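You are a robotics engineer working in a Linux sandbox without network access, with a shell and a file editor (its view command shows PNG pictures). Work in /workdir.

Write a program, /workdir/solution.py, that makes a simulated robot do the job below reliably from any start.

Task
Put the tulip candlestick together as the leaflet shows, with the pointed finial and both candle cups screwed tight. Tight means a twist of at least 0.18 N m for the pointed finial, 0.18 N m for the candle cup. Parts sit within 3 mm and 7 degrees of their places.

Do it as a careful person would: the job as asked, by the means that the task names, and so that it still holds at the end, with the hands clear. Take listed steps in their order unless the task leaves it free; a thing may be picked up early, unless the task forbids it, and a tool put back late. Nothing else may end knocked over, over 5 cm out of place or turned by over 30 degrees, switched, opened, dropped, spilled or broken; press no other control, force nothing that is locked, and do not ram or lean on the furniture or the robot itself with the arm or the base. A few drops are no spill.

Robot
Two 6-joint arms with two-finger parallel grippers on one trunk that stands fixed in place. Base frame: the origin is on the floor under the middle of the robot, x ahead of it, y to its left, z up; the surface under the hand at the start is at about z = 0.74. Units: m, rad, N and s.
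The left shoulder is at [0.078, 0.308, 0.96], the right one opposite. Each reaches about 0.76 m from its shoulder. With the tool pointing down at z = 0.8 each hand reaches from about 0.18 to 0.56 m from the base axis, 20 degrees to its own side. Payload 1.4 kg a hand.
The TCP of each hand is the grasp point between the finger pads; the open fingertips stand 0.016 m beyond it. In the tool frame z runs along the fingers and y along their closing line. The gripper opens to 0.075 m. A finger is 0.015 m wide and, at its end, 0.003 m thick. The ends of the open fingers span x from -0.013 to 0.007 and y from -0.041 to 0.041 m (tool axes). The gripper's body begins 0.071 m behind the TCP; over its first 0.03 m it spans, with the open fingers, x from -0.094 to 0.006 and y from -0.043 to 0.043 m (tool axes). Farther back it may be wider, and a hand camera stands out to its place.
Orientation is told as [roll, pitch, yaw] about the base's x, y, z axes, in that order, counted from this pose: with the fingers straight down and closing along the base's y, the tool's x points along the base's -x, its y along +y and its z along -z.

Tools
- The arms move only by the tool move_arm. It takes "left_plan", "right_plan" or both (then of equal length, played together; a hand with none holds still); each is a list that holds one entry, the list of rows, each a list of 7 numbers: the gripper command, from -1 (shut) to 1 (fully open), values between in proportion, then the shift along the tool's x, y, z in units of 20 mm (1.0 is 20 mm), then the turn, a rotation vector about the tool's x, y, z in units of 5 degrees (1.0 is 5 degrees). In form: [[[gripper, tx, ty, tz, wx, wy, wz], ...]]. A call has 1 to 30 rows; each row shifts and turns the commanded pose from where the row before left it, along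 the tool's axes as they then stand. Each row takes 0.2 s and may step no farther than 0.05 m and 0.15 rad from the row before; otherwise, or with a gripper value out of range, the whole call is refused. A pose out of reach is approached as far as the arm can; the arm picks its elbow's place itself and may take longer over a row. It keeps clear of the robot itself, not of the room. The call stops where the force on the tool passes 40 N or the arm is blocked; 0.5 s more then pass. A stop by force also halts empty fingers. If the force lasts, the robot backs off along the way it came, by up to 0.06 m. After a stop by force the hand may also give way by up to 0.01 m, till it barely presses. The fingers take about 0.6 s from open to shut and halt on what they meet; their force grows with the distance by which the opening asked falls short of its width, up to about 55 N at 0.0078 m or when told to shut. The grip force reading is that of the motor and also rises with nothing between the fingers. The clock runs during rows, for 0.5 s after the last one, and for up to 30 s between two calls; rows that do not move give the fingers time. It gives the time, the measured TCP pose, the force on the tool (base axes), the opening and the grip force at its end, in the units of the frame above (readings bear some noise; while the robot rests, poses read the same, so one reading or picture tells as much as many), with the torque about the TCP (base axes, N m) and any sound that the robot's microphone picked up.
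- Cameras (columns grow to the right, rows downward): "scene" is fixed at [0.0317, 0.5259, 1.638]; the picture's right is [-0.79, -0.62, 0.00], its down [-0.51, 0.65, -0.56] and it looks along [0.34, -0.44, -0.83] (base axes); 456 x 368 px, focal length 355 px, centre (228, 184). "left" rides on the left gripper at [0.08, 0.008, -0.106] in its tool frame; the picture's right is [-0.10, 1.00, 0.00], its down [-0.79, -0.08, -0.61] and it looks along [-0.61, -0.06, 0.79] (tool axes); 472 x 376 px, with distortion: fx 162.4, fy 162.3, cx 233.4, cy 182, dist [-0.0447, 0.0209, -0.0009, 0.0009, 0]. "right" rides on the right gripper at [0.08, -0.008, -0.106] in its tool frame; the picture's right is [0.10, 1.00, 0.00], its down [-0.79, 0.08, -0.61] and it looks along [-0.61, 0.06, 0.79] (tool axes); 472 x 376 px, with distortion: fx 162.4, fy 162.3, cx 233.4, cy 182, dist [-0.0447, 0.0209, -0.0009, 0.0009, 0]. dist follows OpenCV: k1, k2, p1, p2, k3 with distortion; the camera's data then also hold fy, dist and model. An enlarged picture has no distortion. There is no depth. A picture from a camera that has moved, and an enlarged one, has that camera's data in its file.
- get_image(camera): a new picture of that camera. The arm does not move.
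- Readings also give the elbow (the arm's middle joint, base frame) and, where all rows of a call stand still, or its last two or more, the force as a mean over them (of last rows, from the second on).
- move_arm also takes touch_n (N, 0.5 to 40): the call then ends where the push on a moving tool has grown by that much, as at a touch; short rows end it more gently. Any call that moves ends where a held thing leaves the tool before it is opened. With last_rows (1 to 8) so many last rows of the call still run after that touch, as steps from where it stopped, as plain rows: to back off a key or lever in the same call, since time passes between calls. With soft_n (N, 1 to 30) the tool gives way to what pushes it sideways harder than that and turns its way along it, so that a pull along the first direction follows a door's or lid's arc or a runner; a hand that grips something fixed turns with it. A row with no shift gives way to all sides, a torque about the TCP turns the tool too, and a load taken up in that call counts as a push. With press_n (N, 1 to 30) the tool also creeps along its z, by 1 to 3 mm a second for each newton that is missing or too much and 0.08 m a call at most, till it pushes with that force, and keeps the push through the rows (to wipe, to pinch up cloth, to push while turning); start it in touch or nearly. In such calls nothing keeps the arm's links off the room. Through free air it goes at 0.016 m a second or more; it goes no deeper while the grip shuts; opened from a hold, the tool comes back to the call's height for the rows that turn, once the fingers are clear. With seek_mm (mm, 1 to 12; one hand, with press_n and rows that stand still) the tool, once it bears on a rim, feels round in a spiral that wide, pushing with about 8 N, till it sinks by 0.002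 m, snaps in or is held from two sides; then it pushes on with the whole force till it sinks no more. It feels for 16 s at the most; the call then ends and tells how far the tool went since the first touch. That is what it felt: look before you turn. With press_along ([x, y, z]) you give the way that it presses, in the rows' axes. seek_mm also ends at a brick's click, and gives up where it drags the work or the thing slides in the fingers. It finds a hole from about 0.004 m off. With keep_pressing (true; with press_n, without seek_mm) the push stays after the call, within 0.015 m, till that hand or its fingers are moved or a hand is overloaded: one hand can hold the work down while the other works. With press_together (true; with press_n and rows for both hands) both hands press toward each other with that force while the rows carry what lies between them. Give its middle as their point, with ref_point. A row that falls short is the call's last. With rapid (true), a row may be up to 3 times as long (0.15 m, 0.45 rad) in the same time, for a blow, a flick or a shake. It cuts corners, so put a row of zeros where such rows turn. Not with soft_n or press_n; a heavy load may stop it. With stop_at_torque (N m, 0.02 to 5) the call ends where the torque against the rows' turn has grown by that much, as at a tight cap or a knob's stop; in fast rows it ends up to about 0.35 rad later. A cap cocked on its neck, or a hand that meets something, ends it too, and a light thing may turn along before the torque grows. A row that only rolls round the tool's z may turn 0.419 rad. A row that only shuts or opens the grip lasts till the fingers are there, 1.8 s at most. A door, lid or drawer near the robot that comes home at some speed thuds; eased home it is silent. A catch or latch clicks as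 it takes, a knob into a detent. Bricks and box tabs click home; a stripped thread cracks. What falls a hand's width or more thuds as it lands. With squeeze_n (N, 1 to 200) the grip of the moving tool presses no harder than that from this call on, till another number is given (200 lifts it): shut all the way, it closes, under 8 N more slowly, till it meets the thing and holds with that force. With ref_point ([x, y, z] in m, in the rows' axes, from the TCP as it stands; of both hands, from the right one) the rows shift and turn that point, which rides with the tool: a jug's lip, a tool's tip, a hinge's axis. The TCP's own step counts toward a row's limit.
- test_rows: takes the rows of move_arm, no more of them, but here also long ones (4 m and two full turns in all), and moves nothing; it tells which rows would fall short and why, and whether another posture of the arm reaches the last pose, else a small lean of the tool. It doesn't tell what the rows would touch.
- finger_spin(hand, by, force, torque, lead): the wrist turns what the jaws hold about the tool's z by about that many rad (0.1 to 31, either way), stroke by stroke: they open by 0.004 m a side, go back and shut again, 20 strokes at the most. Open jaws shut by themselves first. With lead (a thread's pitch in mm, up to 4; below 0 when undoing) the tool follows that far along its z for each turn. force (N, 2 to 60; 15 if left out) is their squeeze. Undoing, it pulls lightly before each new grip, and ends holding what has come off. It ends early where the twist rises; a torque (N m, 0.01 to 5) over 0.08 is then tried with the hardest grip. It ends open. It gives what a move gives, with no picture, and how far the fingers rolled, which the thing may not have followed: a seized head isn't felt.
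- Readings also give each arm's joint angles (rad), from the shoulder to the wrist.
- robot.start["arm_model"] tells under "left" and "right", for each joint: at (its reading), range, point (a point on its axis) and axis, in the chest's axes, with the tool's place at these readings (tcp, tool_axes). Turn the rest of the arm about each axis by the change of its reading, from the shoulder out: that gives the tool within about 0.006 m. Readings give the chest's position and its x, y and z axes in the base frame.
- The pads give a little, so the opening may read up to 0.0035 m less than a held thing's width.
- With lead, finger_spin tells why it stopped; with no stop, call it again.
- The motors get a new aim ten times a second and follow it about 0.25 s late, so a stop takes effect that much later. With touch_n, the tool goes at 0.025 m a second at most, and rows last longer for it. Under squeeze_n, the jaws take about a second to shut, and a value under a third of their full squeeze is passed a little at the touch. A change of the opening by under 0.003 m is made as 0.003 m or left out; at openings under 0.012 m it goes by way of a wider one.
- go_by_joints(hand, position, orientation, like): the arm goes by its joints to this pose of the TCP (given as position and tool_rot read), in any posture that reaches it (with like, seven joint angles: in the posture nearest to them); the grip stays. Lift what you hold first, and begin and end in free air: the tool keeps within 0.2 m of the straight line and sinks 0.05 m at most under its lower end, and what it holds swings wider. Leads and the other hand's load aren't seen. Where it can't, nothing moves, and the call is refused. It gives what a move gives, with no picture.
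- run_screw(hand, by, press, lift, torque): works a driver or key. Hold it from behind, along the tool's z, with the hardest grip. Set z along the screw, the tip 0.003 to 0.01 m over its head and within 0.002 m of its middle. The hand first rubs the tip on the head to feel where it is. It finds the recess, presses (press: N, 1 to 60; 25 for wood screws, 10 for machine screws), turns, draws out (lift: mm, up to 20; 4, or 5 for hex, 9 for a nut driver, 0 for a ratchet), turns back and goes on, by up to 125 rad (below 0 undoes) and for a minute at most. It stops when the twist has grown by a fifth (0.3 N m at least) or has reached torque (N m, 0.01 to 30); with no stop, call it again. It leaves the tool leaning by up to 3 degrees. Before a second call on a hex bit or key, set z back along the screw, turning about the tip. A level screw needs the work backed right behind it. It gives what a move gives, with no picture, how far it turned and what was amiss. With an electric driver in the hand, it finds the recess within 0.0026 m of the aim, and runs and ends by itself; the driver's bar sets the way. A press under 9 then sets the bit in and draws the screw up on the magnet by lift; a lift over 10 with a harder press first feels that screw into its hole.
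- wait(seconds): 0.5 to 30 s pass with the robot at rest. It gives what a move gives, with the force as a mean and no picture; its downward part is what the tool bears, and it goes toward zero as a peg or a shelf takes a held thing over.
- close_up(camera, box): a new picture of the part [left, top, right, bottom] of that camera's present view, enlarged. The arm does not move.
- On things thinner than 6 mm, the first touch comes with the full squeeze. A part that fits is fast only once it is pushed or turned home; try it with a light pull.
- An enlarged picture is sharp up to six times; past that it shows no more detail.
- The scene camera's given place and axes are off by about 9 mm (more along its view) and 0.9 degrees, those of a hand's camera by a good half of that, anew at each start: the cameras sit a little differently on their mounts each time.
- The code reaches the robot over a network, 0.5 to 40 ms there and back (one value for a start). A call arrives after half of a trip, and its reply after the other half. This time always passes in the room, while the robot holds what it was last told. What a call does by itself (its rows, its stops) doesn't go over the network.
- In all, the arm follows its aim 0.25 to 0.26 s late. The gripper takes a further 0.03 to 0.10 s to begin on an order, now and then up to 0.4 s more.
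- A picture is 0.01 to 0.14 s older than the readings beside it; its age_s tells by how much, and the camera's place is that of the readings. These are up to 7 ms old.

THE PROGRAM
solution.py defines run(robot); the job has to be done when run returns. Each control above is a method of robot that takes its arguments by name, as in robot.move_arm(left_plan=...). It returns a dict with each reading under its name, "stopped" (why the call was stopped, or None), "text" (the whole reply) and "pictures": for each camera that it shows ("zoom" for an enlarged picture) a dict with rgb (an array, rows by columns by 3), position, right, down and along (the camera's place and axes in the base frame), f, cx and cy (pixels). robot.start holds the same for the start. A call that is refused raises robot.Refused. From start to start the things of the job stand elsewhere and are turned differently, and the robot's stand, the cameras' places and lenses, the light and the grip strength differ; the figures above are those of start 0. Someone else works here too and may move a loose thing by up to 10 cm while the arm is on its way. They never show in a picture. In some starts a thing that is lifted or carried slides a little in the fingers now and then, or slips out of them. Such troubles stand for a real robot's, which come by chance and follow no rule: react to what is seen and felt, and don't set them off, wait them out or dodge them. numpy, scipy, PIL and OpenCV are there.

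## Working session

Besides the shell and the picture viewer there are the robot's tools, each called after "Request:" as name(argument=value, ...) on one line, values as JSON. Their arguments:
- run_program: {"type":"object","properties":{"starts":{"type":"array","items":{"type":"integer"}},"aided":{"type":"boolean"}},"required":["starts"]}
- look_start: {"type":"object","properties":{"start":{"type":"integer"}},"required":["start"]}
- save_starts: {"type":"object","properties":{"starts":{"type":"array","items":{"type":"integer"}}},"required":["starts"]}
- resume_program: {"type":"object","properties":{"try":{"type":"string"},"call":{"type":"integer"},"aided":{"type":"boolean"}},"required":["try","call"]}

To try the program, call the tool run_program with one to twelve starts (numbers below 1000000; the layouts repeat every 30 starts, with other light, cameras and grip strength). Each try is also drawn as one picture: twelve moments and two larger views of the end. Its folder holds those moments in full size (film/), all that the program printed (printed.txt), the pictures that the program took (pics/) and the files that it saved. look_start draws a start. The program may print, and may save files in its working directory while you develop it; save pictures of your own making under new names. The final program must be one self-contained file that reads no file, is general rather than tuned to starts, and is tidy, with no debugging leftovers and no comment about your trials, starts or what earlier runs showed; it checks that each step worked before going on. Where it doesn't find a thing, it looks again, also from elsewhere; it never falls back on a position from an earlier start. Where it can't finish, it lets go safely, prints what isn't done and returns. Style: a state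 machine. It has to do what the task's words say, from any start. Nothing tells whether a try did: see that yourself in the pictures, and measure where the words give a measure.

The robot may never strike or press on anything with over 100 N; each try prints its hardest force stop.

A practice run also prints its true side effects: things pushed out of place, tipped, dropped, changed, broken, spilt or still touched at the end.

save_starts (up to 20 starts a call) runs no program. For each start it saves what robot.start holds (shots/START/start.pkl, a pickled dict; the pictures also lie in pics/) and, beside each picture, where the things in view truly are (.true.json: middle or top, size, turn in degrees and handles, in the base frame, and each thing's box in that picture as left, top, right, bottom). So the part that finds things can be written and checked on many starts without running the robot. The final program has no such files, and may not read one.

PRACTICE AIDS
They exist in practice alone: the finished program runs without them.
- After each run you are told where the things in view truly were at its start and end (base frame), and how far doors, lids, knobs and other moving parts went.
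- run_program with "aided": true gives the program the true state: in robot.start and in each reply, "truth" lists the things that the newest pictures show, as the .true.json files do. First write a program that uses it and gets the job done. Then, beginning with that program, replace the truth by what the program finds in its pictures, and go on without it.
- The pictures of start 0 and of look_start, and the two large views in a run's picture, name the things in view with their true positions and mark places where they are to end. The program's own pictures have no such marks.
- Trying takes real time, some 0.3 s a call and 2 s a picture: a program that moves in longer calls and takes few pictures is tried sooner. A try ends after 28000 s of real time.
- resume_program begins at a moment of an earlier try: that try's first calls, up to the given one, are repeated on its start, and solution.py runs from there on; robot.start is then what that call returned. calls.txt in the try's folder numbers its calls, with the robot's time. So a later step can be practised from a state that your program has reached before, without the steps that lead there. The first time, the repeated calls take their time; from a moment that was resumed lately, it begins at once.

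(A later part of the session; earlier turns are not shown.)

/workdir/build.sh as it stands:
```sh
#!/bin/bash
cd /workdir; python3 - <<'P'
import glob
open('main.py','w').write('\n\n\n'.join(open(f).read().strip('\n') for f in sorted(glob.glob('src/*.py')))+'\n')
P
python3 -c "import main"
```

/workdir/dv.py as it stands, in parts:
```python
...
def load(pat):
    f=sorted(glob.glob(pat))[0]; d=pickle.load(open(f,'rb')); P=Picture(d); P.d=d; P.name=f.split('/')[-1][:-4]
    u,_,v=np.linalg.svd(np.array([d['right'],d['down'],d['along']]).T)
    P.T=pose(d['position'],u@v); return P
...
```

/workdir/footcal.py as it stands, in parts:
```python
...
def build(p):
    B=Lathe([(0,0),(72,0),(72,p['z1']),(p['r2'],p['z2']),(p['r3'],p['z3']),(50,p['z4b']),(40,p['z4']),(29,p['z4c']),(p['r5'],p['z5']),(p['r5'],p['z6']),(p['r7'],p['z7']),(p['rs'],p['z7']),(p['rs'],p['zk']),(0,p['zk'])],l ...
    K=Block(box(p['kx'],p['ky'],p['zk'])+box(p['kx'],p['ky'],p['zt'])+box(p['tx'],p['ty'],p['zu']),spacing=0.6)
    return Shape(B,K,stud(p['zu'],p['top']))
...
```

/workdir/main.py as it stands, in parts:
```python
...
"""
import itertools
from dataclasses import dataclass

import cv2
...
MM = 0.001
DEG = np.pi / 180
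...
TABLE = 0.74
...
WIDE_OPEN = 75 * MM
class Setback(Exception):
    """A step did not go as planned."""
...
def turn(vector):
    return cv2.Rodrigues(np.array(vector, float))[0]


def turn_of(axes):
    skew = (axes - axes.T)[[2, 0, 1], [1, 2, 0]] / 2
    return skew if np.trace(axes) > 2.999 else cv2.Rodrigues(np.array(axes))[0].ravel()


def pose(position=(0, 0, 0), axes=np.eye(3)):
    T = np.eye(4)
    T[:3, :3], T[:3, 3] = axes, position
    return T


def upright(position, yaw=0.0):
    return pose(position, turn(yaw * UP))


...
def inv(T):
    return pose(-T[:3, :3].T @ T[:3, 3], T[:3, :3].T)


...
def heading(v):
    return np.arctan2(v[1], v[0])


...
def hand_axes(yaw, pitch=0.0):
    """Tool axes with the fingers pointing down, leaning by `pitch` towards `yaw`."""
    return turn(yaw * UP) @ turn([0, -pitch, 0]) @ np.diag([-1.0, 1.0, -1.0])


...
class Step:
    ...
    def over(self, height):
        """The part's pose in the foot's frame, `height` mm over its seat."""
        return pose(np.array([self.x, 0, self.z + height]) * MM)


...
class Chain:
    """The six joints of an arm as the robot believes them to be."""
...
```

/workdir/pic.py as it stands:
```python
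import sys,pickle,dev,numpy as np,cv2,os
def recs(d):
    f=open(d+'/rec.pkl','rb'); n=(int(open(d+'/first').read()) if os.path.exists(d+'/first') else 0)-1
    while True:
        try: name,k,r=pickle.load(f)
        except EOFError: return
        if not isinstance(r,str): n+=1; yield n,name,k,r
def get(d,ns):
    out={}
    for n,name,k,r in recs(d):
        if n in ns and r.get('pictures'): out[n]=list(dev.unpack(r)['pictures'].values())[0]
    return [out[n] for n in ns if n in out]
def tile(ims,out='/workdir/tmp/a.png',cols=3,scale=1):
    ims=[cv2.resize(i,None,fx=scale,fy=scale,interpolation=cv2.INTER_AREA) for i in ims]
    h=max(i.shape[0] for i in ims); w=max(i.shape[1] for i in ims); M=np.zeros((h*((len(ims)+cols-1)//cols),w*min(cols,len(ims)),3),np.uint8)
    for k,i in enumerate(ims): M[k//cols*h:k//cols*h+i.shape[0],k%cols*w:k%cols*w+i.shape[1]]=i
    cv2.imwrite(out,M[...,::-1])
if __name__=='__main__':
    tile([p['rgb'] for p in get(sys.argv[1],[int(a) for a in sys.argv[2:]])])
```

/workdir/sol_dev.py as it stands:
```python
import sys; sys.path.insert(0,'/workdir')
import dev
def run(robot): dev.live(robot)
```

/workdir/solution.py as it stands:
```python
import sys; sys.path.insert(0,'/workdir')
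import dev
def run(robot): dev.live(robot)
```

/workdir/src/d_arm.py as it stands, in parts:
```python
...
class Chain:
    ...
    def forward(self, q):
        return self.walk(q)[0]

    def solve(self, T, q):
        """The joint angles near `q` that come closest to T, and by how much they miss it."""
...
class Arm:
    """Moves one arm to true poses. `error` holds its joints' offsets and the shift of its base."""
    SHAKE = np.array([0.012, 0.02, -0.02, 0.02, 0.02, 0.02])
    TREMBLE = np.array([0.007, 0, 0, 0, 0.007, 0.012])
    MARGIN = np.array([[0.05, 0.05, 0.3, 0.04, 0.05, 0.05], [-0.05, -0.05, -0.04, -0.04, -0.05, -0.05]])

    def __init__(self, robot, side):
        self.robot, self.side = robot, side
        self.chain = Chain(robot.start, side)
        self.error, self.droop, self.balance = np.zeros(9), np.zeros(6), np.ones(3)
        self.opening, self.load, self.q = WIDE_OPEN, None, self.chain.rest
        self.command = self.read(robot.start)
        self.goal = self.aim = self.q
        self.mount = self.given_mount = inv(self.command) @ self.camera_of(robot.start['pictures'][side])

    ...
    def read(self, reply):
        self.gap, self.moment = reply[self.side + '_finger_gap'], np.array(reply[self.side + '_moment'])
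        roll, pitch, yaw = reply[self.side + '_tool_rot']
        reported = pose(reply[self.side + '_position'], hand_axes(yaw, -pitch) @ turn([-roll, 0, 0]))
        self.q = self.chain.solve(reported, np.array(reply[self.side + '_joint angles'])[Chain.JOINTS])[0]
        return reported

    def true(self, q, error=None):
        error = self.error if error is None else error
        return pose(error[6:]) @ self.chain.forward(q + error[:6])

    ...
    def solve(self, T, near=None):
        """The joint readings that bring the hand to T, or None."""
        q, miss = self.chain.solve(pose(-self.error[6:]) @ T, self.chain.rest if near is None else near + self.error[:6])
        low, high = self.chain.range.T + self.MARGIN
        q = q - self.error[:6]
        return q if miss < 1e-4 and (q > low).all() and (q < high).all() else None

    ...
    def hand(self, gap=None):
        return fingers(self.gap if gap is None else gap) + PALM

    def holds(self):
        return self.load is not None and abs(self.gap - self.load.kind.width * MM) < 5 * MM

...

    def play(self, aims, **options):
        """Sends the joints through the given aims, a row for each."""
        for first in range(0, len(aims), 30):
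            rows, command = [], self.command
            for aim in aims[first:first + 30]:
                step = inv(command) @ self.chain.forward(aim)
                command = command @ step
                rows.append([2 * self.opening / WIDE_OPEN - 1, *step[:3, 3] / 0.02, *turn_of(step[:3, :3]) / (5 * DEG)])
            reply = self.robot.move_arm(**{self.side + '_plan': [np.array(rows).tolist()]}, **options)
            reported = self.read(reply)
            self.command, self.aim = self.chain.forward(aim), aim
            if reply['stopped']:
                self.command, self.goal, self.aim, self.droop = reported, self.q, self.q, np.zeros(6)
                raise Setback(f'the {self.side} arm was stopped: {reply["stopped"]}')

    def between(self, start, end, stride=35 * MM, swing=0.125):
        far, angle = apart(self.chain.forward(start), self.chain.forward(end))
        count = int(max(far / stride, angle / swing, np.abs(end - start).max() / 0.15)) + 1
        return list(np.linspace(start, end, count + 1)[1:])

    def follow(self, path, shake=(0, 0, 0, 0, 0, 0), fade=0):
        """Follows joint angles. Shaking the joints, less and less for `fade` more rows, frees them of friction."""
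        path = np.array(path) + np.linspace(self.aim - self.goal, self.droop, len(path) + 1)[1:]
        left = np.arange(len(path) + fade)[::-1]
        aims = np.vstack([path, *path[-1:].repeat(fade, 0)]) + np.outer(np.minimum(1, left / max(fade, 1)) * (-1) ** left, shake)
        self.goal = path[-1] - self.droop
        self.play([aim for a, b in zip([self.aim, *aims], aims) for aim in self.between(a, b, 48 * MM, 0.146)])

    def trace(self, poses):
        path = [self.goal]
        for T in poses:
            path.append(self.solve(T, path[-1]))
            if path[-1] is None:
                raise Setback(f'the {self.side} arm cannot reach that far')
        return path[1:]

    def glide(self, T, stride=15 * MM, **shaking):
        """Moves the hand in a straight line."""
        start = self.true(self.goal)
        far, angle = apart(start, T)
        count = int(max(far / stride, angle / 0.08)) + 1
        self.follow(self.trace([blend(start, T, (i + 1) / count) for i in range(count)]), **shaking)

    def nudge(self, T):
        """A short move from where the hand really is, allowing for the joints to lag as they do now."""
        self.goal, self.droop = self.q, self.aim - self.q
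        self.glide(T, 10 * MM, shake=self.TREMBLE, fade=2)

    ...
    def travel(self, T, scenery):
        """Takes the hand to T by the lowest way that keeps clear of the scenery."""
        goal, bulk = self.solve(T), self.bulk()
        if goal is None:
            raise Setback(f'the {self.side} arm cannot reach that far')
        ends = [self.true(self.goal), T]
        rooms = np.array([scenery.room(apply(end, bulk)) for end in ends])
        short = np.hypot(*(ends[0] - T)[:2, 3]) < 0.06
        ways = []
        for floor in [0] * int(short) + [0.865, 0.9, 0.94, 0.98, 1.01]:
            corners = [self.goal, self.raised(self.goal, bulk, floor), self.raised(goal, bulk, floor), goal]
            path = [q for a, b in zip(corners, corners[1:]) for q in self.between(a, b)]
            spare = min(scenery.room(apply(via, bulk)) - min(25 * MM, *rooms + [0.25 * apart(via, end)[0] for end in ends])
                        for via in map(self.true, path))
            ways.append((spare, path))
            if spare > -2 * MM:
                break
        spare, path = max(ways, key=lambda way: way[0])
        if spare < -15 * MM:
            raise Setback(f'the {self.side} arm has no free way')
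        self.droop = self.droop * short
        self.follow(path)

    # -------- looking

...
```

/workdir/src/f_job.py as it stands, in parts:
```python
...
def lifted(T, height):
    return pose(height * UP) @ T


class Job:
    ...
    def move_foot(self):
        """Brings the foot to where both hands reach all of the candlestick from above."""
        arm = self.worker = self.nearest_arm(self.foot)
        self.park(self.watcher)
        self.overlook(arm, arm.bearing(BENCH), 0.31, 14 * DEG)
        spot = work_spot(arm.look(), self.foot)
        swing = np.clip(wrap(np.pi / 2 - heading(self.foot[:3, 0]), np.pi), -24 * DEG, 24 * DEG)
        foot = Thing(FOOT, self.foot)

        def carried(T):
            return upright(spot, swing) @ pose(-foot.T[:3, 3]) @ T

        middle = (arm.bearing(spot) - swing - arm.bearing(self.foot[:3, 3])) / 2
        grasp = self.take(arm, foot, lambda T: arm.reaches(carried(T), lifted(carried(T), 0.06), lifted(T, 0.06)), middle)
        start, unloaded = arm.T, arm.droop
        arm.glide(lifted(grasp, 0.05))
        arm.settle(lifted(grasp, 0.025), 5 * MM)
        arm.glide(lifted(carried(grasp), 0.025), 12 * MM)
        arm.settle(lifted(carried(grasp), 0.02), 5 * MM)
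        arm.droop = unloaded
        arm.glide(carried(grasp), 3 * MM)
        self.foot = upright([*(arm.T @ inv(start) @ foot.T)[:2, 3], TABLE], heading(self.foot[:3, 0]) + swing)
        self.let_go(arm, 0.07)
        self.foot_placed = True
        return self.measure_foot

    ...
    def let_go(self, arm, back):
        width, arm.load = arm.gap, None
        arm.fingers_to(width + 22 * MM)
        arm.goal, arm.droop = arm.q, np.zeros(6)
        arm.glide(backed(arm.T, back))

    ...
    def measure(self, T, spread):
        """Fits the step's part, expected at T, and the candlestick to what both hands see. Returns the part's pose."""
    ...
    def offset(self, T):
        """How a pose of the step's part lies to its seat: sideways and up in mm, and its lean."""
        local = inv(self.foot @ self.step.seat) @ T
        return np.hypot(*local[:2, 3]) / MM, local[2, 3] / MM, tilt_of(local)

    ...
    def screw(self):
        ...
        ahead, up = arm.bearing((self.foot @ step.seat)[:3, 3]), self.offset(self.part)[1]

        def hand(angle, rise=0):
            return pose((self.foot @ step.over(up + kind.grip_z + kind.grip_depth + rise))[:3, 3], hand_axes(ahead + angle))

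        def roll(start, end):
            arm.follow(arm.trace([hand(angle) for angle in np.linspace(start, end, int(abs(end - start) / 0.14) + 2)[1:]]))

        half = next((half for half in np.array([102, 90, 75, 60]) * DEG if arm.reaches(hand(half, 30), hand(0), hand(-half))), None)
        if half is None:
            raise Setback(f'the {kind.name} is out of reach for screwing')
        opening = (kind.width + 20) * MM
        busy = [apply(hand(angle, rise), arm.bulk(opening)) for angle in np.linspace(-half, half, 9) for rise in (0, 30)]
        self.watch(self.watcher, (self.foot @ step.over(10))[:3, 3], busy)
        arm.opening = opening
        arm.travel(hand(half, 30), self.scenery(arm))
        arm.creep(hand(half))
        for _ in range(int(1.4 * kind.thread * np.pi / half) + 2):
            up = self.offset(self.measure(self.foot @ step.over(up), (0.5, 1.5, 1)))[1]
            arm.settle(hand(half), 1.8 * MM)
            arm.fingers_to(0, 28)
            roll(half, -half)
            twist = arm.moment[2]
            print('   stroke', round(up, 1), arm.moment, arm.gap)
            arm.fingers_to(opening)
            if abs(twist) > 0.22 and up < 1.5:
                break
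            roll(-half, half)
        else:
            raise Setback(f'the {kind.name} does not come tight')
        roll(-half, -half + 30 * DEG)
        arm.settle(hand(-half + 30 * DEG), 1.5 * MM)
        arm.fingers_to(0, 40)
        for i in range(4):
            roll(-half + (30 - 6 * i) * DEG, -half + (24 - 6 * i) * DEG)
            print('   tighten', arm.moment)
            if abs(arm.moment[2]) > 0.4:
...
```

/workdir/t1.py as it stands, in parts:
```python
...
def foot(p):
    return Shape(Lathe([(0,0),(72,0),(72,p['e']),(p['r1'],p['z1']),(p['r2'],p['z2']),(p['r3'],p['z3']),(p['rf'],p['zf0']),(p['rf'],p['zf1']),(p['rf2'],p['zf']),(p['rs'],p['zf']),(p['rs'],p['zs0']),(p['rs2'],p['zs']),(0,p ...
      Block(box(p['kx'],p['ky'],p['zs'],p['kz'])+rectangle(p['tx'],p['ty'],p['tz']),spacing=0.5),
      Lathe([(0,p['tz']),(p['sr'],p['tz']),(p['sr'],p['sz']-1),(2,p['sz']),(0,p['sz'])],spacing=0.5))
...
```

View /workdir/start0/pics/000_scene.png

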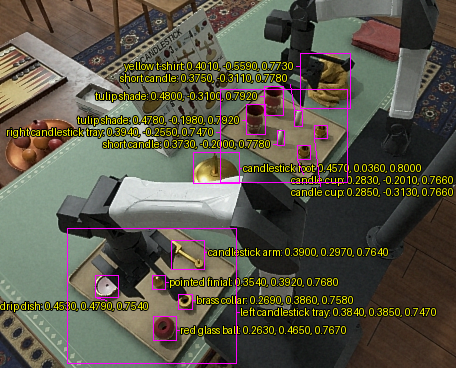

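```bash
cd /workdir; ls runs runs/020_start17; tail -n 60 runs/020_start17/log.txt | cut -c1-200; cat runs/020_start17/printed.txt | tail -20
```

```text
runs:
002_start1
004_start1
005_start0
006_start0
007_start0
007_start1
008_start0
009_start28
010_start0
011_start0
012_start0
013_start0
014_start0
015_start0
015_start17
016_start0
017_start0
017_start17
018_start0
018_start17
019_start17
020_start17
020_start8

runs/020_start17:
calls.txt
film
film.png
log.txt
ov
pics
printed.txt
rec.pkl
solution.py
st
   stroke 0.9 [0.2 0.2 0. ] 0.029
[479 465s]   meas [-0.2  0.6  0.2] lean0.7 sup 0.58/0.47 dp [-0.6  0.6 -0.4] w [-0.8 -0.3  1.4] true[ 0.  0. -0.] tilt0 foot[349.  -2.]y-81.0
[479 465s]    settle l [-0.2 -0.7 -0.2] 0.1
   stroke 0.2 [0.  0.  0.4] 0.029
[484 476s]    settle l [0.4 0.4 0.4] 0.6
   tighten [0.  0.1 0.5]
[487 480s] TEXT left hand out of reach, approached as far as the arm can: row 1 (row 1: the arm can't take that pose from this posture; short by 0.0 m and 0.07 rad)
[492 481s]   meas [-0.4  0.2  0. ] lean0.2 sup 0.59/0.48 dp [0.4 0.5 0.3] w [0.2 0.2 1.5] true[ 0.  0. -0.] tilt0 foot[349.  -2.]y-81.0
[492 481s] == step_done finial real 844
[492 481s] == next_step drip dish real 844
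[492 481s] == fetch drip dish real 844
[495 487s]   exam drip dish [540.6 389.3 744.1] sup 0.76 score 0.79 n 555 err[-2.5  8.2 -1.9]
[501 494s]    creep True -3.4 2.5 -4.7 | -2.2 0.1 -1.9 | 0.2 -1.2 1.0 | -0.1 -0.4 0.8 | 1.6 -0.4 1.0
[503 494s]   exam drip dish [539.9 388.6 745.9] sup 0.63 score 0.68 n 549 err[-3.1  7.5 -0.1]
[506 498s]    creep True 0.5 1.5 1.9 | 0.6 -0.2 -0.3 | -0.3 0.3 0.0
[508 498s]   exam drip dish [539.5 389.  745.7] sup 0.61 score 0.66 n 547 err[-3.4  7.9 -0.3]
[508 498s]    settle l [ 0.1 -0.5  0.1] 0.1
[509 500s] took drip dish gap 57.0 miss [ 0.3 -0.   0. ] pitch 12 load [-0.3 -0.1  9. ]
[510 501s] == place drip dish real 866
[511 502s] watch right [-163.6 -200.1  105.9] q [ 18. -34. 141.  30.  65. -20.]
[516 507s]   meas [ 2.8  1.7 49.8] lean1.3 sup 0.53/0.45 dp [ 0.2 -0.3 -0.1] w [-0.1  0.7  2.1] true[ 2.6  2.4 49. ] tilt1 foot[349.  -2.]y-81.0
[519 511s]    creep True 0.6 1.4 0.6 | 0.7 -1.0 2.1 | -1.0 1.0 -5.4
[523 511s]   meas [ 0.1  1.7 27.3] lean0.6 sup 0.50/0.46 dp [ 0.1  0.1 -0.1] w [-0.9  0.7  2.5] true[-0.4  1.4 27. ] tilt1 foot[349.  -2.]y-81.0
[524 512s]    creep True -0.1 0.4 -5.5
[524 512s]    creep True 
[529 514s]   meas [ 0.4 -1.5  0.3] lean0.1 sup 0.46/0.44 dp [ 0.1 -0.3 -0.4] w [-1.5  0.4  1.8] true[ 0.6 -0.6 -0. ] tilt0 foot[349.  -2.]y-81.0
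[531 517s] == check drip dish real 901
[535 517s]   meas [ 0.1 -0.9  0.4] lean1.0 sup 0.51/0.44 dp [2.4 0.7 1.7] w [0.9 2.4 3.1] true[ 0.6 -0.6 -0. ] tilt0 foot[349.  -2.]y-81.0
[535 517s] == step_done drip dish real 904
[535 517s] == next_step drip dish real 904
[535 517s] == fetch drip dish real 904
[538 522s]   exam drip dish [551.6 301.2 743.6] sup 0.73 score 0.67 n 555 err[-1.5  8.2 -2.4]
[543 528s]    creep True -1.8 1.0 -3.1 | -1.3 0.2 -0.8 | -2.3 -0.7 -0.7 | 0.5 0.2 -0.7
[545 528s]   exam drip dish [551.3 301.  745.2] sup 0.67 score 0.69 n 549 err[-1.6  8.  -0.8]
[548 532s]    creep True 0.2 -0.2 0.2 | -0.4 0.3 1.4 | 1.4 0.4 -1.0
[550 532s]   exam drip dish [551.  301.1 745.5] sup 0.64 score 0.69 n 547 err[-1.9  8.  -0.5]
[550 532s]    settle l [ 1.4  0.2 -1.3] 0.1
[551 534s] took drip dish gap 55.6 miss [-2.2 -0.2  1.8] pitch 12 load [ 2.1 -0.1  7.2]
[552 535s] == place drip dish real 932
[553 537s] watch right [-156.5 -213.7  101.4] q [ 54. -12. 130.  15.  90.   3.]
[558 540s]   meas [-0.6  1.3 44.3] lean0.9 sup 0.51/0.48 dp [-0.1 -0.1 -0.1] w [ 0.8  0.9 -1.6] true[-1.6  1.6 44. ] tilt1 foot[349.  -2.]y-81.0
[565 549s]    creep True 0.4 -0.1 0.3 | -1.2 -0.6 0.1 | -0.9 -0.3 2.9 | 1.4 -0.2 2.8 | 0.9 0.1 1.2 | 0.2 0.6 0.4 | -0.3 0.2 -1.0
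[569 549s]   meas [-0.2  0.5 26.5] lean0.7 sup 0.51/0.47 dp [ 0.1  0.1 -0.4] w [-0.   0.7 -2.2] true[-1.6  0.6 26. ] tilt1 foot[349.  -2.]y-81.0
[570 550s]    creep True 0.4 -0.5 0.1
[572 553s]    creep True -0.8 -0.5 0.9 | -0.6 0.7 -1.5
[577 555s]   meas [-0.9 -0.2  0.8] lean0.3 sup 0.52/0.43 dp [-0.4  0.4  0.2] w [-0.3  1.7 -1.7] true[-1.6 -0.4 -0. ] tilt0 foot[349.  -2.]y-81.0
[579 557s] == check drip dish real 983
[583 557s]   meas [-0.8 -0.4  0.5] lean0.5 sup 0.54/0.45 dp [-1.1 -1.3  1. ] w [-0.5  0.5 -1.3] true[-1.6 -0.4 -0. ] tilt0 foot[349.  -2.]y-81.0
[583 557s] == step_done drip dish real 986
[583 557s] == next_step candle cup real 986
[583 557s] == fetch candle cup real 986
[586 562s]   exam candle cup [ 301.5 -360.5  744.1] sup 0.71 score 0.76 n 455 err[ 2.6  0.6 -1.9]
[591 568s]    creep True -0.2 0.4 -0.8 | 0.2 0.3 0.1 | 0.2 0.2 0.6 | -0.6 -0.5 -0.2
[593 568s]   exam candle cup [ 301.1 -360.4  745. ] sup 0.67 score 0.72 n 444 err[ 2.1  0.7 -1. ]
[596 571s]    creep True 0.7 -1.0 -0.2 | -0.8 1.0 -0.6 | -2.1 0.0 -0.6
[598 571s]   exam candle cup [ 301.  -360.4  744.8] sup 0.67 score 0.72 n 439 err[ 2.   0.7 -1.2]
[599 572s]    settle r [-0.7 -0.2 -0.5] 0.2
[600 575s] TEXT stopped in row 1 (right hand): the held thing left the tool; the commanded pose is now the measured one
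Setback in fetch: the right arm was stopped: stopped in row 1 (right hand): the held thing left the tool; the commanded pose is now the measured one
[600 575s] END real 1014
Setback in fetch: the right arm was stopped: stopped in row 1 (right hand): the held thing left the tool; the commanded pose is now the measured one
[600 575s] END real 1014
```

```bash
cd /workdir; tail -n 14 runs/020_start8/log.txt | cut -c1-260; echo; grep -n -B12 -A3 "left the tool" runs/01[5-9]*/log.txt | cut -c1-220 | tail -40; python3 - <<'P'
import json,glob
for s in range(30):
    try: T=json.load(open(f'shots/{s}/pics/000_scene.true.json'))
    except Exception as e: print(s,e); continue
    T=T if isinstance(T,list) else T.get('things',T)
    o=[]
    for t in T:
        if 'foot' in t['name'] or 'tray' in t['name']: o.append((t['name'].split()[0][:4]+t['name'].split()[-1][:4],t.get('centre'),t.get('size'),t.get('yaw')))
    print(s,o)
P
```

```text
[86 54s]   exam candle [ 475.5 -216.9  744.1] sup 0.55 score 0.48 n 228 err[-1.7 -4.1 -1.9]
[86 54s] loose [('dish', 565, 434), ('ball', 375, 449), ('finial', 454, 364), ('dish', 591, 349), ('collar', 369, 370), ('arm', 476, 264), ('cup', 368, -309), ('cup', 390, -200), ('shade', 579, -240), ('shade', 557, -348), ('candle', 457, -328), ('candle', 476
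[86 54s] == move_foot ball real 102
[88 58s] spot [355.   0. 740.]
[91 61s]   exam foot [580.3  29.6 739.7] sup 0.67 score 0.72 n 830 err[11.3 -1.2  0. ] yaw-0.2
[97 68s]    creep True 2.5 0.4 1.1 | 0.2 0.9 -0.8 | 0.4 -0.1 0.7 | 0.7 -1.0 0.6 | 0.6 -0.2 1.2
[99 68s]   exam foot [579.4  30.1 739.9] sup 0.65 score 0.70 n 771 err[10.5 -0.7  0.3] yaw-0.2
[101 71s]    creep True 0.3 -0.4 1.1 | -0.7 -0.3 -4.3
[103 71s]   exam foot [579.3  29.4 740. ] sup 0.64 score 0.69 n 712 err[10.2 -1.5  0.4] yaw-0.2
[104 72s]    settle l [-0.3  1.1 -0.4] 0.1
[105 74s] took foot gap 15.7 miss [ 0.9  0.6 -0.1] pitch 30 load [-0.9  0.2  4.1]
[109 80s] TEXT stops so far: 1 | stopped in row 5 (left hand): the arm was blocked; the commanded pose is now the measured one
Setback in move_foot: the left arm was stopped: stopped in row 5 (left hand): the arm was blocked; the commanded pose is now the measured one
[109 80s] END real 146

runs/018_start0/log.txt-121-[242 198s] == check collar real 380
runs/018_start0/log.txt-122-[246 198s]   meas [ 0.4 -0.1 -0. ] lean0.1 sup 0.59/0.48 dp [ 1.  -0.   0.2] w [-1.5 -0.1  1.8] true[ 0.  0. -0.] tilt0 foot[348.  29.]y-75.0
runs/018_start0/log.txt-123-[246 198s] == step_done collar real 382
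runs/018_start0/log.txt-124-[246 198s] == next_step arm real 382
runs/018_start0/log.txt-125-[246 198s] == fetch arm real 382
runs/018_start0/log.txt-126-[249 202s]   exam arm [380.4 297.  745.6] sup 0.59 score 0.64 n 842 err[-9.5 -0.  -0.4] yaw-0.8
runs/018_start0/log.txt-127-[250 205s]    settle l [-0.6  0.6  0.7] 0.2 droop [ 1.   5.4 -4.6  1.6 -1.   1.5]
runs/018_start0/log.txt-128-[252 205s]   exam arm [379.8 296.  746.7] sup 0.65 score 0.70 n 986 err[-10.1  -1.2   0.7] yaw-0.9
runs/018_start0/log.txt-129-[255 208s]   exam arm [379.3 295.6 746.4] sup 0.61 score 0.66 n 957 err[-10.6  -1.6   0.4] yaw-1.0
runs/018_start0/log.txt-130-[256 210s] took arm gap 28.1 miss [ 0.   0.4 -1.6] pitch 12 load [-0.  -0.1 10.6]
runs/018_start0/log.txt-131-[257 212s] == place arm real 409
runs/018_start0/log.txt-132-[258 213s] watch right [ -42.7 -256.7  104.3] q [ 28. -12. 133.  18.  53. -38.]
runs/018_start0/log.txt:133:[259 217s] TEXT stopped in row 17 (left hand): the held thing left the tool; the commanded pose is now the measured one
runs/018_start0/log.txt:134:Setback in place: the left arm was stopped: stopped in row 17 (left hand): the held thing left the tool; the commanded pose is now the measured one
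runs/018_start0/log.txt-135-[259 217s] END real 421
0 [('candfoot', [0.457, 0.036, 0.8], [0.144, 0.144, 0.12], -79.0), ('rightray', [0.394, -0.255, 0.747], [0.28, 0.35, 0.014], -89.0), ('lefttray', [0.384, 0.385, 0.747], [0.28, 0.35, 0.014], -86.0)]
1 [('candfoot', [0.523, -0.059, 0.8], [0.144, 0.144, 0.12], -69.0), ('lefttray', [0.449, 0.26, 0.747], [0.28, 0.35, 0.014], -102.0), ('rightray', [0.407, -0.354, 0.747], [0.28, 0.35, 0.014], -91.0)]
2 [('candfoot', [0.493, 0.089, 0.8], [0.144, 0.144, 0.12], -90.0), ('rightray', [0.379, -0.259, 0.747], [0.28, 0.35, 0.014], -88.0), ('lefttray', [0.365, 0.4, 0.747], [0.28, 0.35, 0.014], -80.0)]
3 [('candfoot', [0.557, 0.041, 0.8], [0.144, 0.144, 0.12], -114.0), ('rightray', [0.465, -0.259, 0.747], [0.28, 0.35, 0.014], -86.0), ('lefttray', [0.471, 0.365, 0.747], [0.28, 0.35, 0.014], -103.0)]
4 [('candfoot', [0.477, 0.087, 0.8], [0.144, 0.144, 0.12], -70.0), ('rightray', [0.391, -0.254, 0.747], [0.28, 0.35, 0.014], -86.0), ('lefttray', [0.393, 0.372, 0.747], [0.28, 0.35, 0.014], -82.0)]
5 [('candfoot', [0.572, 0.057, 0.8], [0.144, 0.144, 0.12], -77.0), ('lefttray', [0.462, 0.399, 0.747], [0.28, 0.35, 0.014], -86.0), ('rightray', [0.483, -0.265, 0.747], [0.28, 0.35, 0.014], -79.0)]
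6 [('candfoot', [0.51, -0.011, 0.8], [0.144, 0.144, 0.12], -69.0), ('rightray', [0.398, -0.32, 0.747], [0.28, 0.35, 0.014], -91.0), ('lefttray', [0.432, 0.329, 0.747], [0.28, 0.35, 0.014], -97.0)]
7 [('candfoot', [0.539, 0.062, 0.8], [0.144, 0.144, 0.12], -116.0), ('rightray', [0.435, -0.257, 0.747], [0.28, 0.35, 0.014], -93.0), ('lefttray', [0.447, 0.365, 0.747], [0.28, 0.35, 0.014], -86.0)]
8 [('candfoot', [0.569, 0.031, 0.8], [0.144, 0.144, 0.12], -62.0), ('lefttray', [0.471, 0.354, 0.747], [0.28, 0.35, 0.014], -93.0), ('rightray', [0.486, -0.272, 0.747], [0.28, 0.35, 0.014], -102.0)]
9 [('candfoot', [0.538, -0.012, 0.8], [0.144, 0.144, 0.12], -111.0), ('rightray', [0.424, -0.374, 0.747], [0.28, 0.35, 0.014], -90.0), ('lefttray', [0.442, 0.299, 0.747], [0.28, 0.35, 0.014], -75.0)]
10 [('candfoot', [0.57, 0.042, 0.8], [0.144, 0.144, 0.12], -93.0), ('lefttray', [0.479, 0.386, 0.747], [0.28, 0.35, 0.014], -72.0), ('rightray', [0.455, -0.259, 0.747], [0.28, 0.35, 0.014], -89.0)]
11 [('candfoot', [0.535, 0.017, 0.8], [0.144, 0.144, 0.12], -79.0), ('lefttray', [0.467, 0.338, 0.747], [0.28, 0.35, 0.014], -91.0), ('rightray', [0.463, -0.31, 0.747], [0.28, 0.35, 0.014], -89.0)]
12 [('candfoot', [0.474, 0.073, 0.8], [0.144, 0.144, 0.12], -75.0), ('rightray', [0.39, -0.28, 0.747], [0.28, 0.35, 0.014], -86.0), ('lefttray', [0.383, 0.361, 0.747], [0.28, 0.35, 0.014], -94.0)]
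13 [('candfoot', [0.581, 0.07, 0.8], [0.144, 0.144, 0.12], -117.0), ('lefttray', [0.472, 0.359, 0.747], [0.28, 0.35, 0.014], -86.0), ('rightray', [0.463, -0.258, 0.747], [0.28, 0.35, 0.014], -96.0)]
14 [('candfoot', [0.572, 0.043, 0.8], [0.144, 0.144, 0.12], -98.0), ('rightray', [0.484, -0.268, 0.747], [0.28, 0.35, 0.014], -89.0), ('lefttray', [0.464, 0.384, 0.747], [0.28, 0.35, 0.014], -89.0)]
15 [('candfoot', [0.495, -0.013, 0.8], [0.144, 0.144, 0.12], -81.0), ('lefttray', [0.42, 0.323, 0.747], [0.28, 0.35, 0.014], -93.0), ('rightray', [0.416, -0.318, 0.747], [0.28, 0.35, 0.014], -93.0)]
16 [('candfoot', [0.566, -0.012, 0.8], [0.144, 0.144, 0.12], -120.0), ('rightray', [0.486, -0.325, 0.747], [0.28, 0.35, 0.014], -97.0), ('lefttray', [0.488, 0.315, 0.747], [0.28, 0.35, 0.014], -99.0)]
17 [('candfoot', [0.487, 0.001, 0.8], [0.144, 0.144, 0.12], -74.0), ('rightray', [0.411, -0.309, 0.747], [0.28, 0.35, 0.014], -92.0), ('lefttray', [0.45, 0.312, 0.747], [0.28, 0.35, 0.014], -103.0)]
18 [('candfoot', [0.586, 0.051, 0.8], [0.144, 0.144, 0.12], -116.0), ('lefttray', [0.493, 0.397, 0.747], [0.28, 0.35, 0.014], -89.0), ('rightray', [0.449, -0.285, 0.747], [0.28, 0.35, 0.014], -89.0)]
19 [('candfoot', [0.532, 0.08, 0.8], [0.144, 0.144, 0.12], -95.0), ('lefttray', [0.467, 0.361, 0.747], [0.28, 0.35, 0.014], -80.0), ('rightray', [0.487, -0.26, 0.747], [0.28, 0.35, 0.014], -90.0)]
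20 [('candfoot', [0.586, 0.051, 0.8], [0.144, 0.144, 0.12], -109.0), ('rightray', [0.455, -0.267, 0.747], [0.28, 0.35, 0.014], -88.0), ('lefttray', [0.468, 0.352, 0.747], [0.28, 0.35, 0.014], -99.0)]
21 [('candfoot', [0.573, 0.047, 0.8], [0.144, 0.144, 0.12], -82.0), ('rightray', [0.453, -0.258, 0.747], [0.28, 0.35, 0.014], -90.0), ('lefttray', [0.499, 0.363, 0.747], [0.28, 0.35, 0.014], -81.0)]
22 [('candfoot', [0.537, 0.059, 0.8], [0.144, 0.144, 0.12], -113.0), ('rightray', [0.408, -0.276, 0.747], [0.28, 0.35, 0.014], -86.0), ('lefttray', [0.418, 0.36, 0.747], [0.28, 0.35, 0.014], -81.0)]
23 [('candfoot', [0.548, 0.064, 0.8], [0.144, 0.144, 0.12], -85.0), ('lefttray', [0.465, 0.393, 0.747], [0.28, 0.35, 0.014], -89.0), ('rightray', [0.47, -0.267, 0.747], [0.28, 0.35, 0.014], -84.0)]
24 [('candfoot', [0.53, 0.02, 0.8], [0.144, 0.144, 0.12], -122.0), ('lefttray', [0.436, 0.328, 0.747], [0.28, 0.35, 0.014], -92.0), ('rightray', [0.426, -0.316, 0.747], [0.28, 0.35, 0.014], -92.0)]
25 [('candfoot', [0.556, 0.083, 0.8], [0.144, 0.144, 0.12], -94.0), ('rightray', [0.451, -0.281, 0.747], [0.28, 0.35, 0.014], -90.0), ('lefttray', [0.484, 0.401, 0.747], [0.28, 0.35, 0.014], -84.0)]
26 [('candfoot', [0.595, 0.036, 0.8], [0.144, 0.144, 0.12], -110.0), ('rightray', [0.445, -0.309, 0.747], [0.28, 0.35, 0.014], -92.0), ('lefttray', [0.463, 0.32, 0.747], [0.28, 0.35, 0.014], -97.0)]
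27 [('candfoot', [0.574, 0.077, 0.8], [0.144, 0.144, 0.12], -77.0), ('lefttray', [0.497, 0.35, 0.747], [0.28, 0.35, 0.014], -99.0), ('rightray', [0.46, -0.262, 0.747], [0.28, 0.35, 0.014], -97.0)]
28 [('candfoot', [0.51, 0.044, 0.8], [0.144, 0.144, 0.12], -69.0), ('rightray', [0.436, -0.274, 0.747], [0.28, 0.35, 0.014], -92.0), ('lefttray', [0.419, 0.377, 0.747], [0.28, 0.35, 0.014], -86.0)]
29 [('candfoot', [0.509, 0.058, 0.8], [0.144, 0.144, 0.12], -126.0), ('rightray', [0.417, -0.28, 0.747], [0.28, 0.35, 0.014], -94.0), ('lefttray', [0.423, 0.374, 0.747], [0.28, 0.35, 0.014], -99.0)]
```

```bash
cd /workdir; python3 - <<'P'
import pic,numpy as np
np.set_printoptions(precision=3,suppress=True,linewidth=200)
for d,lo,hi in(('runs/020_start8',104,110),('runs/020_start17',100,122),('runs/018_start0',255,260)):
  print(d)
  for n,name,k,r in pic.recs(d):
    if lo<=n<=hi and name=='move_arm':
        s='left' if 'left_plan' in k else 'right'
        rows=np.array(k[s+'_plan'][0])
        print(n,s,len(rows),'sum',rows[:,1:4].sum(0)*20,r['t'],r[s+'_position'],r[s+'_wrist_force'],r[s+'_finger_gap'],r[s+'_grasp_force'],r['stopped'],r.get('sound'))
P
```

```text
runs/020_start8
104 left 3 sum [-2.954 -0.38  -0.061] 72.4 [0.5702, 0.0398, 0.8099] [-1.6, 0.8, 0.3] 0.042 0.1 None None
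105 left 1 sum [0. 0. 0.] 73.5 [0.57, 0.0396, 0.81] [0.8, -0.5, 2.2] 0.0157 51.8 None None
106 left 4 sum [-21.9    -0.182 -44.961] 75.2 [0.5543, 0.0466, 0.8129] [-5.2, 3.0, -13.0] 0.0154 51.2 None None
107 left 5 sum [-25.671  -0.47  -13.655] 76.8 [0.5545, 0.046, 0.8136] [-0.6, 0.5, -11.9] 0.0154 52.0 None None
108 left 5 sum [-25.975   0.132 -12.965] 78.4 [0.5555, 0.0463, 0.8147] [1.9, -0.5, -15.4] 0.0154 51.9 None None
109 left 5 sum [-25.533  -0.55  -11.805] 80.4 [0.5558, 0.0475, 0.812] [-1.7, 1.4, -3.2] 0.0157 51.5 stopped in row 5 (left hand): the arm was blocked; the commanded pose is now the measured one None
runs/020_start17
100 left 1 sum [0. 0. 0.] 69.2 [0.4835, -0.0055, 0.8191] [0.3, 1.2, 1.3] 0.0157 51.8 None None
101 left 4 sum [-25.895  -1.913 -43.115] 70.5 [0.4659, 0.0069, 0.8216] [0.0, 0.5, -12.4] 0.0157 51.9 None None
102 left 5 sum [-28.262  -2.187 -10.91 ] 72.0 [0.4664, 0.0065, 0.8228] [0.9, -0.6, -15.3] 0.0154 52.6 None None
103 left 5 sum [-28.116  -1.94   -9.844] 73.5 [0.4685, 0.0036, 0.8263] [1.4, -1.3, -16.4] 0.0154 52.0 None None
104 left 5 sum [-24.052  -0.414  -7.718] 75.0 [0.477, -0.0015, 0.8417] [2.1, -1.4, -15.8] 0.0154 51.7 None None
105 left 3 sum [-6.188  0.17   1.172] 76.2 [0.4767, -0.0025, 0.8421] [-1.2, 0.1, -17.2] 0.0154 52.3 None None
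106 left 12 sum [ 78.29  -96.247 -62.17 ] 79.2 [0.3482, -0.0091, 0.852] [2.9, -3.0, -15.3] 0.0154 52.1 None None
107 left 4 sum [ 8.961 -0.405 11.317] 80.5 [0.3488, -0.0108, 0.8484] [0.7, -0.5, -13.5] 0.0154 51.8 None None
108 left 4 sum [8.233 0.358 8.085] 81.8 [0.3472, -0.0088, 0.8392] [0.5, 0.7, -15.2] 0.0154 52.6 None None
109 left 7 sum [99.525  1.679 30.632] 83.8 [0.3443, -0.0079, 0.8195] [0.3, 1.4, 3.8] 0.0154 51.5 None None
110 left 1 sum [0. 0. 0.] 84.7 [0.3476, -0.0118, 0.8211] [0.1, 0.8, 1.2] 0.0374 0.0 None None
111 left 5 sum [ -1.894   0.027 -74.034] 86.2 [0.3264, 0.0137, 0.8793] [0.8, -1.4, -0.4] 0.0374 0.1 None None
112 left 5 sum [ 24.042 -11.188 -86.551] 87.7 [0.2748, 0.0529, 0.9434] [2.1, -1.2, 0.6] 0.0374 0.0 None None
116 left 8 sum [-33.726 -47.574   4.307] 90.2 [0.2764, -0.0013, 0.958] [-0.7, 1.7, -1.2] 0.0374 0.1 None None
120 left 6 sum [ 92.843  27.002 -68.081] 92.4 [0.1767, 0.0498, 0.979] [0.8, -1.7, 0.7] 0.0374 0.1 None None
runs/018_start0
256 left 1 sum [0. 0. 0.] 210.3 [0.3884, 0.2972, 0.7645] [-0.9, 0.5, -0.4] 0.0281 32.8 None None
257 left 4 sum [ -7.599  -0.489 -39.488] 211.6 [0.3788, 0.2964, 0.7917] [-0.9, 0.6, -3.6] 0.0281 32.6 None None
258 right 5 sum [  6.371 -35.671   2.062] 213.2 [0.3132, -0.0784, 0.9533] [-1.8, 0.5, -0.6] 0.0749 0.0 None None
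259 left 17 sum [-118.458 -250.657  -74.028] 217.1 [0.348, 0.0327, 0.916] [1.2, -1.4, 0.6] 0.0 0.1 stopped in row 17 (left hand): the held thing left the tool; the commanded pose is now the measured one None
```

```bash
cd /workdir; python3 - <<'P'
import re
s=open('src/d_arm.py').read()
old=s[s.index("    def play(self, aims"):s.index("    def between(")]
new='''    def play(self, aims, **options):
        """Sends the joints through the given aims, a row for each."""
        aims, alarms = list(aims), 0
        while aims:
            rows, command = [], self.command
            for aim in aims[:30]:
                step = inv(command) @ self.chain.forward(aim)
                command = command @ step
                rows.append([2 * self.opening / WIDE_OPEN - 1, *step[:3, 3] / 0.02, *turn_of(step[:3, :3]) / (5 * DEG)])
            reply = self.robot.move_arm(**{self.side + '_plan': [np.array(rows).tolist()]}, **options)
            reported, stop = self.read(reply), reply['stopped']
            self.adrift |= 'short by' in reply['text']
            if not stop:
                self.command, self.aim, aims = self.chain.forward(aim), aim, aims[30:]
            elif 'left the tool' in stop and (self.load is None or self.holds()) and alarms < 3:
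                row = re.search(r'row (\\d+)', stop)
                aims, alarms = aims[min(int(row[1]) if row else 1, len(rows)) - 1:], alarms + 1
                self.command, aims = reported, self.between(self.q, aims[0]) + aims[1:]
            else:
                self.command, self.goal, self.aim, self.droop = reported, self.q, self.q, np.zeros(6)
                raise Setback(f'the {self.side} arm was stopped: {stop}')

    def anchor(self):
        """After a row that fell short, tells the robot outright which pose is meant."""
        if self.adrift:
            R = self.command[:3, :3] @ hand_axes(0).T
            angles = [np.arctan2(R[2, 1], R[2, 2]), -np.arcsin(R[2, 0]), np.arctan2(R[1, 0], R[0, 0])]
            self.read(self.robot.go_by_joints(hand=self.side, position=self.command[:3, 3].tolist(), orientation=angles))
            self.adrift = False

'''
s=s.replace(old,new)
s=s.replace("self.opening, self.load, self.q = WIDE_OPEN, None, self.chain.rest","self.opening, self.load, self.q, self.adrift = WIDE_OPEN, None, self.chain.rest, False")
s=s.replace('''        self.goal, self.droop = self.q, self.aim - self.q
        self.glide(T, 10''','''        lag = self.aim - self.q
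        self.goal, self.droop = self.q, lag - np.clip(lag - self.droop, -self.PLAY, self.PLAY) / 2
        self.glide(T, 10''')
s=s.replace('''    TREMBLE =''','''    PLAY = np.array([0.008, 0.014, 0.022, 0.02, 0.006, 0.014])
    TREMBLE =''')
s=s.replace('''        self.droop = self.droop * short
        self.follow(path)
''','''        self.droop = self.droop * short
        self.follow(path)
        self.anchor()
''')
open('src/d_arm.py','w').write(s)
s=open('src/a_head.py').read()
s=s.replace("import itertools\n","import itertools\nimport re\n")
open('src/a_head.py','w').write(s)
P
python3 - <<'P'
import sys; sys.path.insert(0,'/workdir')
import os; os.system('/workdir/build.sh')
from main import *
for r,p,y in ((0.1,0.5,-1.0),(-0.3,-0.2,2.5)):
    A=hand_axes(y,-p)@turn([-r,0,0]); R=A@hand_axes(0).T
    print([np.arctan2(R[2, 1], R[2, 2]), -np.arcsin(R[2, 0]), np.arctan2(R[1, 0], R[0, 0])])
P
```

```text
[np.float64(0.09999999999999999), np.float64(0.5), np.float64(-1.0)]
[np.float64(-0.29999999999999993), np.float64(-0.19999999999999996), np.float64(2.5)]
```

```bash
cd /workdir; python3 - <<'P'
import pickle
from main import *
np.set_printoptions(precision=6,suppress=True)
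for s in (0,5):
  st=pickle.load(open(f'shots/{s}/start.pkl','rb'))
  for side in('left','right'):
    c=Chain(st,side); q=c.rest; d=inv(c.forward(q))@c.forward(q+[0,0,0,0,0,0.4]); print(d[:3,3],turn_of(d[:3,:3]),c.range[5])
P
grep -n "finger_spin" -r runs/0*/calls.txt | head; grep -h -A3 "stroke" runs/020_start17/log.txt | cut -c1-150 | head -50
```

```text
[-0.003457 -0.017133  0.      ] [ 0.00001  -0.000005 -0.4     ] [-2.05949  2.05949]
[-0.003473  0.017116  0.      ] [-0.000001 -0.000001  0.4     ] [-2.05949  2.05949]
[-0.003474 -0.017119  0.      ] [ 0.000002 -0.000009 -0.4     ] [-2.05949  2.05949]
[-0.003487  0.01716   0.      ] [-0.000001 -0.000002  0.4     ] [-2.05949  2.05949]
runs/013_start0/calls.txt:169:169 224.5 s finger_spin
runs/013_start0/calls.txt:173:173 313.6 s finger_spin
runs/013_start0/calls.txt:177:177 320.3 s finger_spin
   stroke 5.9 [-0.2 -0.   0.1] 0.029
[398 323s]   meas [-0.3  0.5  5.5] lean0.7 sup 0.70/0.46 dp [0.8 1.5 0.8] w [-1.4  0.5  1.8] true[0. 0. 5.] tilt0 foot[349.  -2.]y-81.0
[400 326s]    settle l [-0.1  1.1 -1. ] 0.6
   stroke 5.5 [-0.2 -0.1  0.1] 0.0287
[408 340s]   meas [-0.2  0.6  4.8] lean0.7 sup 0.67/0.47 dp [-0.2  0.3 -1.1] w [-1.2 -0.1  1.4] true[0. 0. 5.] tilt0 foot[349.  -2.]y-81.0
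[410 343s]    settle l [0.4 0.2 0.5] 0.3
   stroke 4.8 [-0.   0.1  0. ] 0.029
[418 357s]   meas [-0.2  0.6  4.2] lean0.7 sup 0.66/0.47 dp [-0.5  1.  -0.7] w [-1.4  0.4  1.1] true[0. 0. 4.] tilt0 foot[349.  -2.]y-81.0
[422 362s]    settle l [ 2.1 -0.8  3.3] 0.7
   stroke 4.2 [-0.1  0.1  0.1] 0.0287
[430 376s]   meas [-0.2  0.7  3.6] lean0.7 sup 0.69/0.47 dp [ 0.2  0.6 -0.2] w [-1.   0.4  1.5] true[0. 0. 4.] tilt0 foot[349.  -2.]y-81.0
[431 378s]    settle l [ 0.7 -1.  -0.9] 0.3
   stroke 3.6 [0.1 0.2 0.1] 0.029
[439 392s]   meas [-0.2  0.6  3.1] lean0.7 sup 0.65/0.47 dp [-0.3  0.5 -0.7] w [-1.   0.2  1.4] true[0. 0. 3.] tilt0 foot[349.  -2.]y-81.0
[439 392s]    settle l [ 0.5 -0.5  0.1] 0.3
   stroke 3.1 [0.1 0.1 0.1] 0.029
[447 407s]   meas [-0.2  0.7  2.4] lean0.7 sup 0.64/0.47 dp [-0.2  0.6 -1. ] w [-0.7 -0.1  1.3] true[0. 0. 3.] tilt0 foot[349.  -2.]y-81.0
[447 407s]    settle l [ 0.5 -1.  -0.4] 0.4
   stroke 2.4 [0.2 0.2 0.1] 0.029
[455 421s]   meas [-0.1  0.7  1.8] lean0.7 sup 0.64/0.47 dp [-0.2  0.4 -0.2] w [-0.5 -0.1  1.4] true[0. 0. 2.] tilt0 foot[349.  -2.]y-81.0
[455 421s]    settle l [ 0.3 -0.5  0. ] 0.3
   stroke 1.8 [0.1 0.2 0.1] 0.029
[463 436s]   meas [-0.3  0.5  1.4] lean0.7 sup 0.61/0.47 dp [ 0.1  0.6 -0.6] w [-0.4 -0.3  1.4] true[0. 0. 1.] tilt0 foot[349.  -2.]y-81.0
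[463 436s]    settle l [-0.7 -0.2 -0.1] 0.3
   stroke 1.4 [0.1 0.2 0. ] 0.0287
[471 451s]   meas [-0.2  0.6  0.9] lean0.7 sup 0.58/0.46 dp [-0.3  0.5 -0.6] w [-0.3 -0.2  1.1] true[0. 0. 1.] tilt0 foot[349.  -2.]y-81.0
[471 451s]    settle l [-0.5 -0.5  0.4] 0.3
   stroke 0.9 [0.2 0.2 0. ] 0.029
[479 465s]   meas [-0.2  0.6  0.2] lean0.7 sup 0.58/0.47 dp [-0.6  0.6 -0.4] w [-0.8 -0.3  1.4] true[ 0.  0. -0.] tilt0 foot[349.  -2.]y-81.0
[479 465s]    settle l [-0.2 -0.7 -0.2] 0.1
   stroke 0.2 [0.  0.  0.4] 0.029
[484 476s]    settle l [0.4 0.4 0.4] 0.6
   tighten [0.  0.1 0.5]
[487 480s] TEXT left hand out of reach, approached as far as the arm can: row 1 (row 1: the arm can't take that pose from this posture; short by 0.0 m
```

```bash
cd /workdir; python3 - <<'P'
s=open('src/d_arm.py').read()
s=s.replace("self.opening, self.load, self.q, self.adrift = WIDE_OPEN, None, self.chain.rest, False","self.opening, self.load, self.q = WIDE_OPEN, None, self.chain.rest")
s=s.replace('''    def __init__(self, robot, side):
        self.robot, self.side = robot, side
''','''    adrift = False

    def __init__(self, robot, side):
        self.robot, self.side = robot, side
''').replace("-0.05, -0.05]])\n\n    adrift","-0.05, -0.05]])\n    adrift")
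s=s.replace('''    def nudge(self, T):''','''    def sweep(self, poses):
        """Goes through poses that lie up to 0.4 rad apart, a row for each."""
        path = self.trace(poses)
        self.goal = path[-1]
        self.play([q + self.droop for q in path], rapid=True)

    def nudge(self, T):''')
s=s.replace('''        goal, bulk = self.solve(T), self.bulk()
        if goal''','''        self.anchor()
        goal, bulk = self.solve(T), self.bulk()
        if goal''')
open('src/d_arm.py','w').write(s)

s=open('src/f_job.py').read()
old=s[s.index("        start, unloaded = arm.T"):s.index("        self.let_go(arm, 0.07)")]
new='''        start, eased = arm.T, lifted(carried(grasp), 0.045)
        arm.glide(lifted(grasp, 0.045))
        arm.glide(eased, 10 * MM)
        arm.glide(pose((eased - arm.T)[:3, 3] * [0.7, 0.7, 0]) @ eased, 10 * MM)
        arm.glide(carried(grasp), 8 * MM)
        self.foot = upright([*(arm.T @ inv(start) @ foot.T)[:2, 3], TABLE], heading(self.foot[:3, 0]) + swing)
'''
s=s.replace(old,new)
s=s.replace('"""Brings the foot to where both hands reach all of the candlestick from above."""','"""Eases the heavy foot and slides it to where both hands reach all of the candlestick from above."""')
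old=s[s.index("        def roll(start, end):"):s.index("        half = next(")]
new='''        def roll(start, end, stride=0.22):
            arm.sweep([hand(angle) for angle in np.linspace(start, end, int(abs(end - start) / stride) + 2)[1:]])

'''
s=s.replace(old,new)
s=s.replace("            roll(-half, half)\n","            roll(-half, half, 0.33)\n")
s=s.replace('''        for _ in range(int(1.4 * kind.thread * np.pi / half) + 2):
            up = self.offset(self.measure(self.foot @ step.over(up), (0.5, 1.5, 1)))[1]
''','''        for stroke in range(int(1.4 * kind.thread * np.pi / half) + 2):
            if stroke % 3 == 0:
                up = self.offset(self.measure(self.foot @ step.over(up), (0.5, 1.5, 1)))[1]
''')
s=s.replace('''            twist = arm.moment[2]
''','''            twist, up = arm.moment[2], max(0, up - half / np.pi)
''')
open('src/f_job.py','w').write(s)
P
./build.sh; echo /workdir/runs/020_start17/st/0583_fetch.pkl > resume.txt; cmp solution.py sol_dev.py
```

```text
(no output)
```

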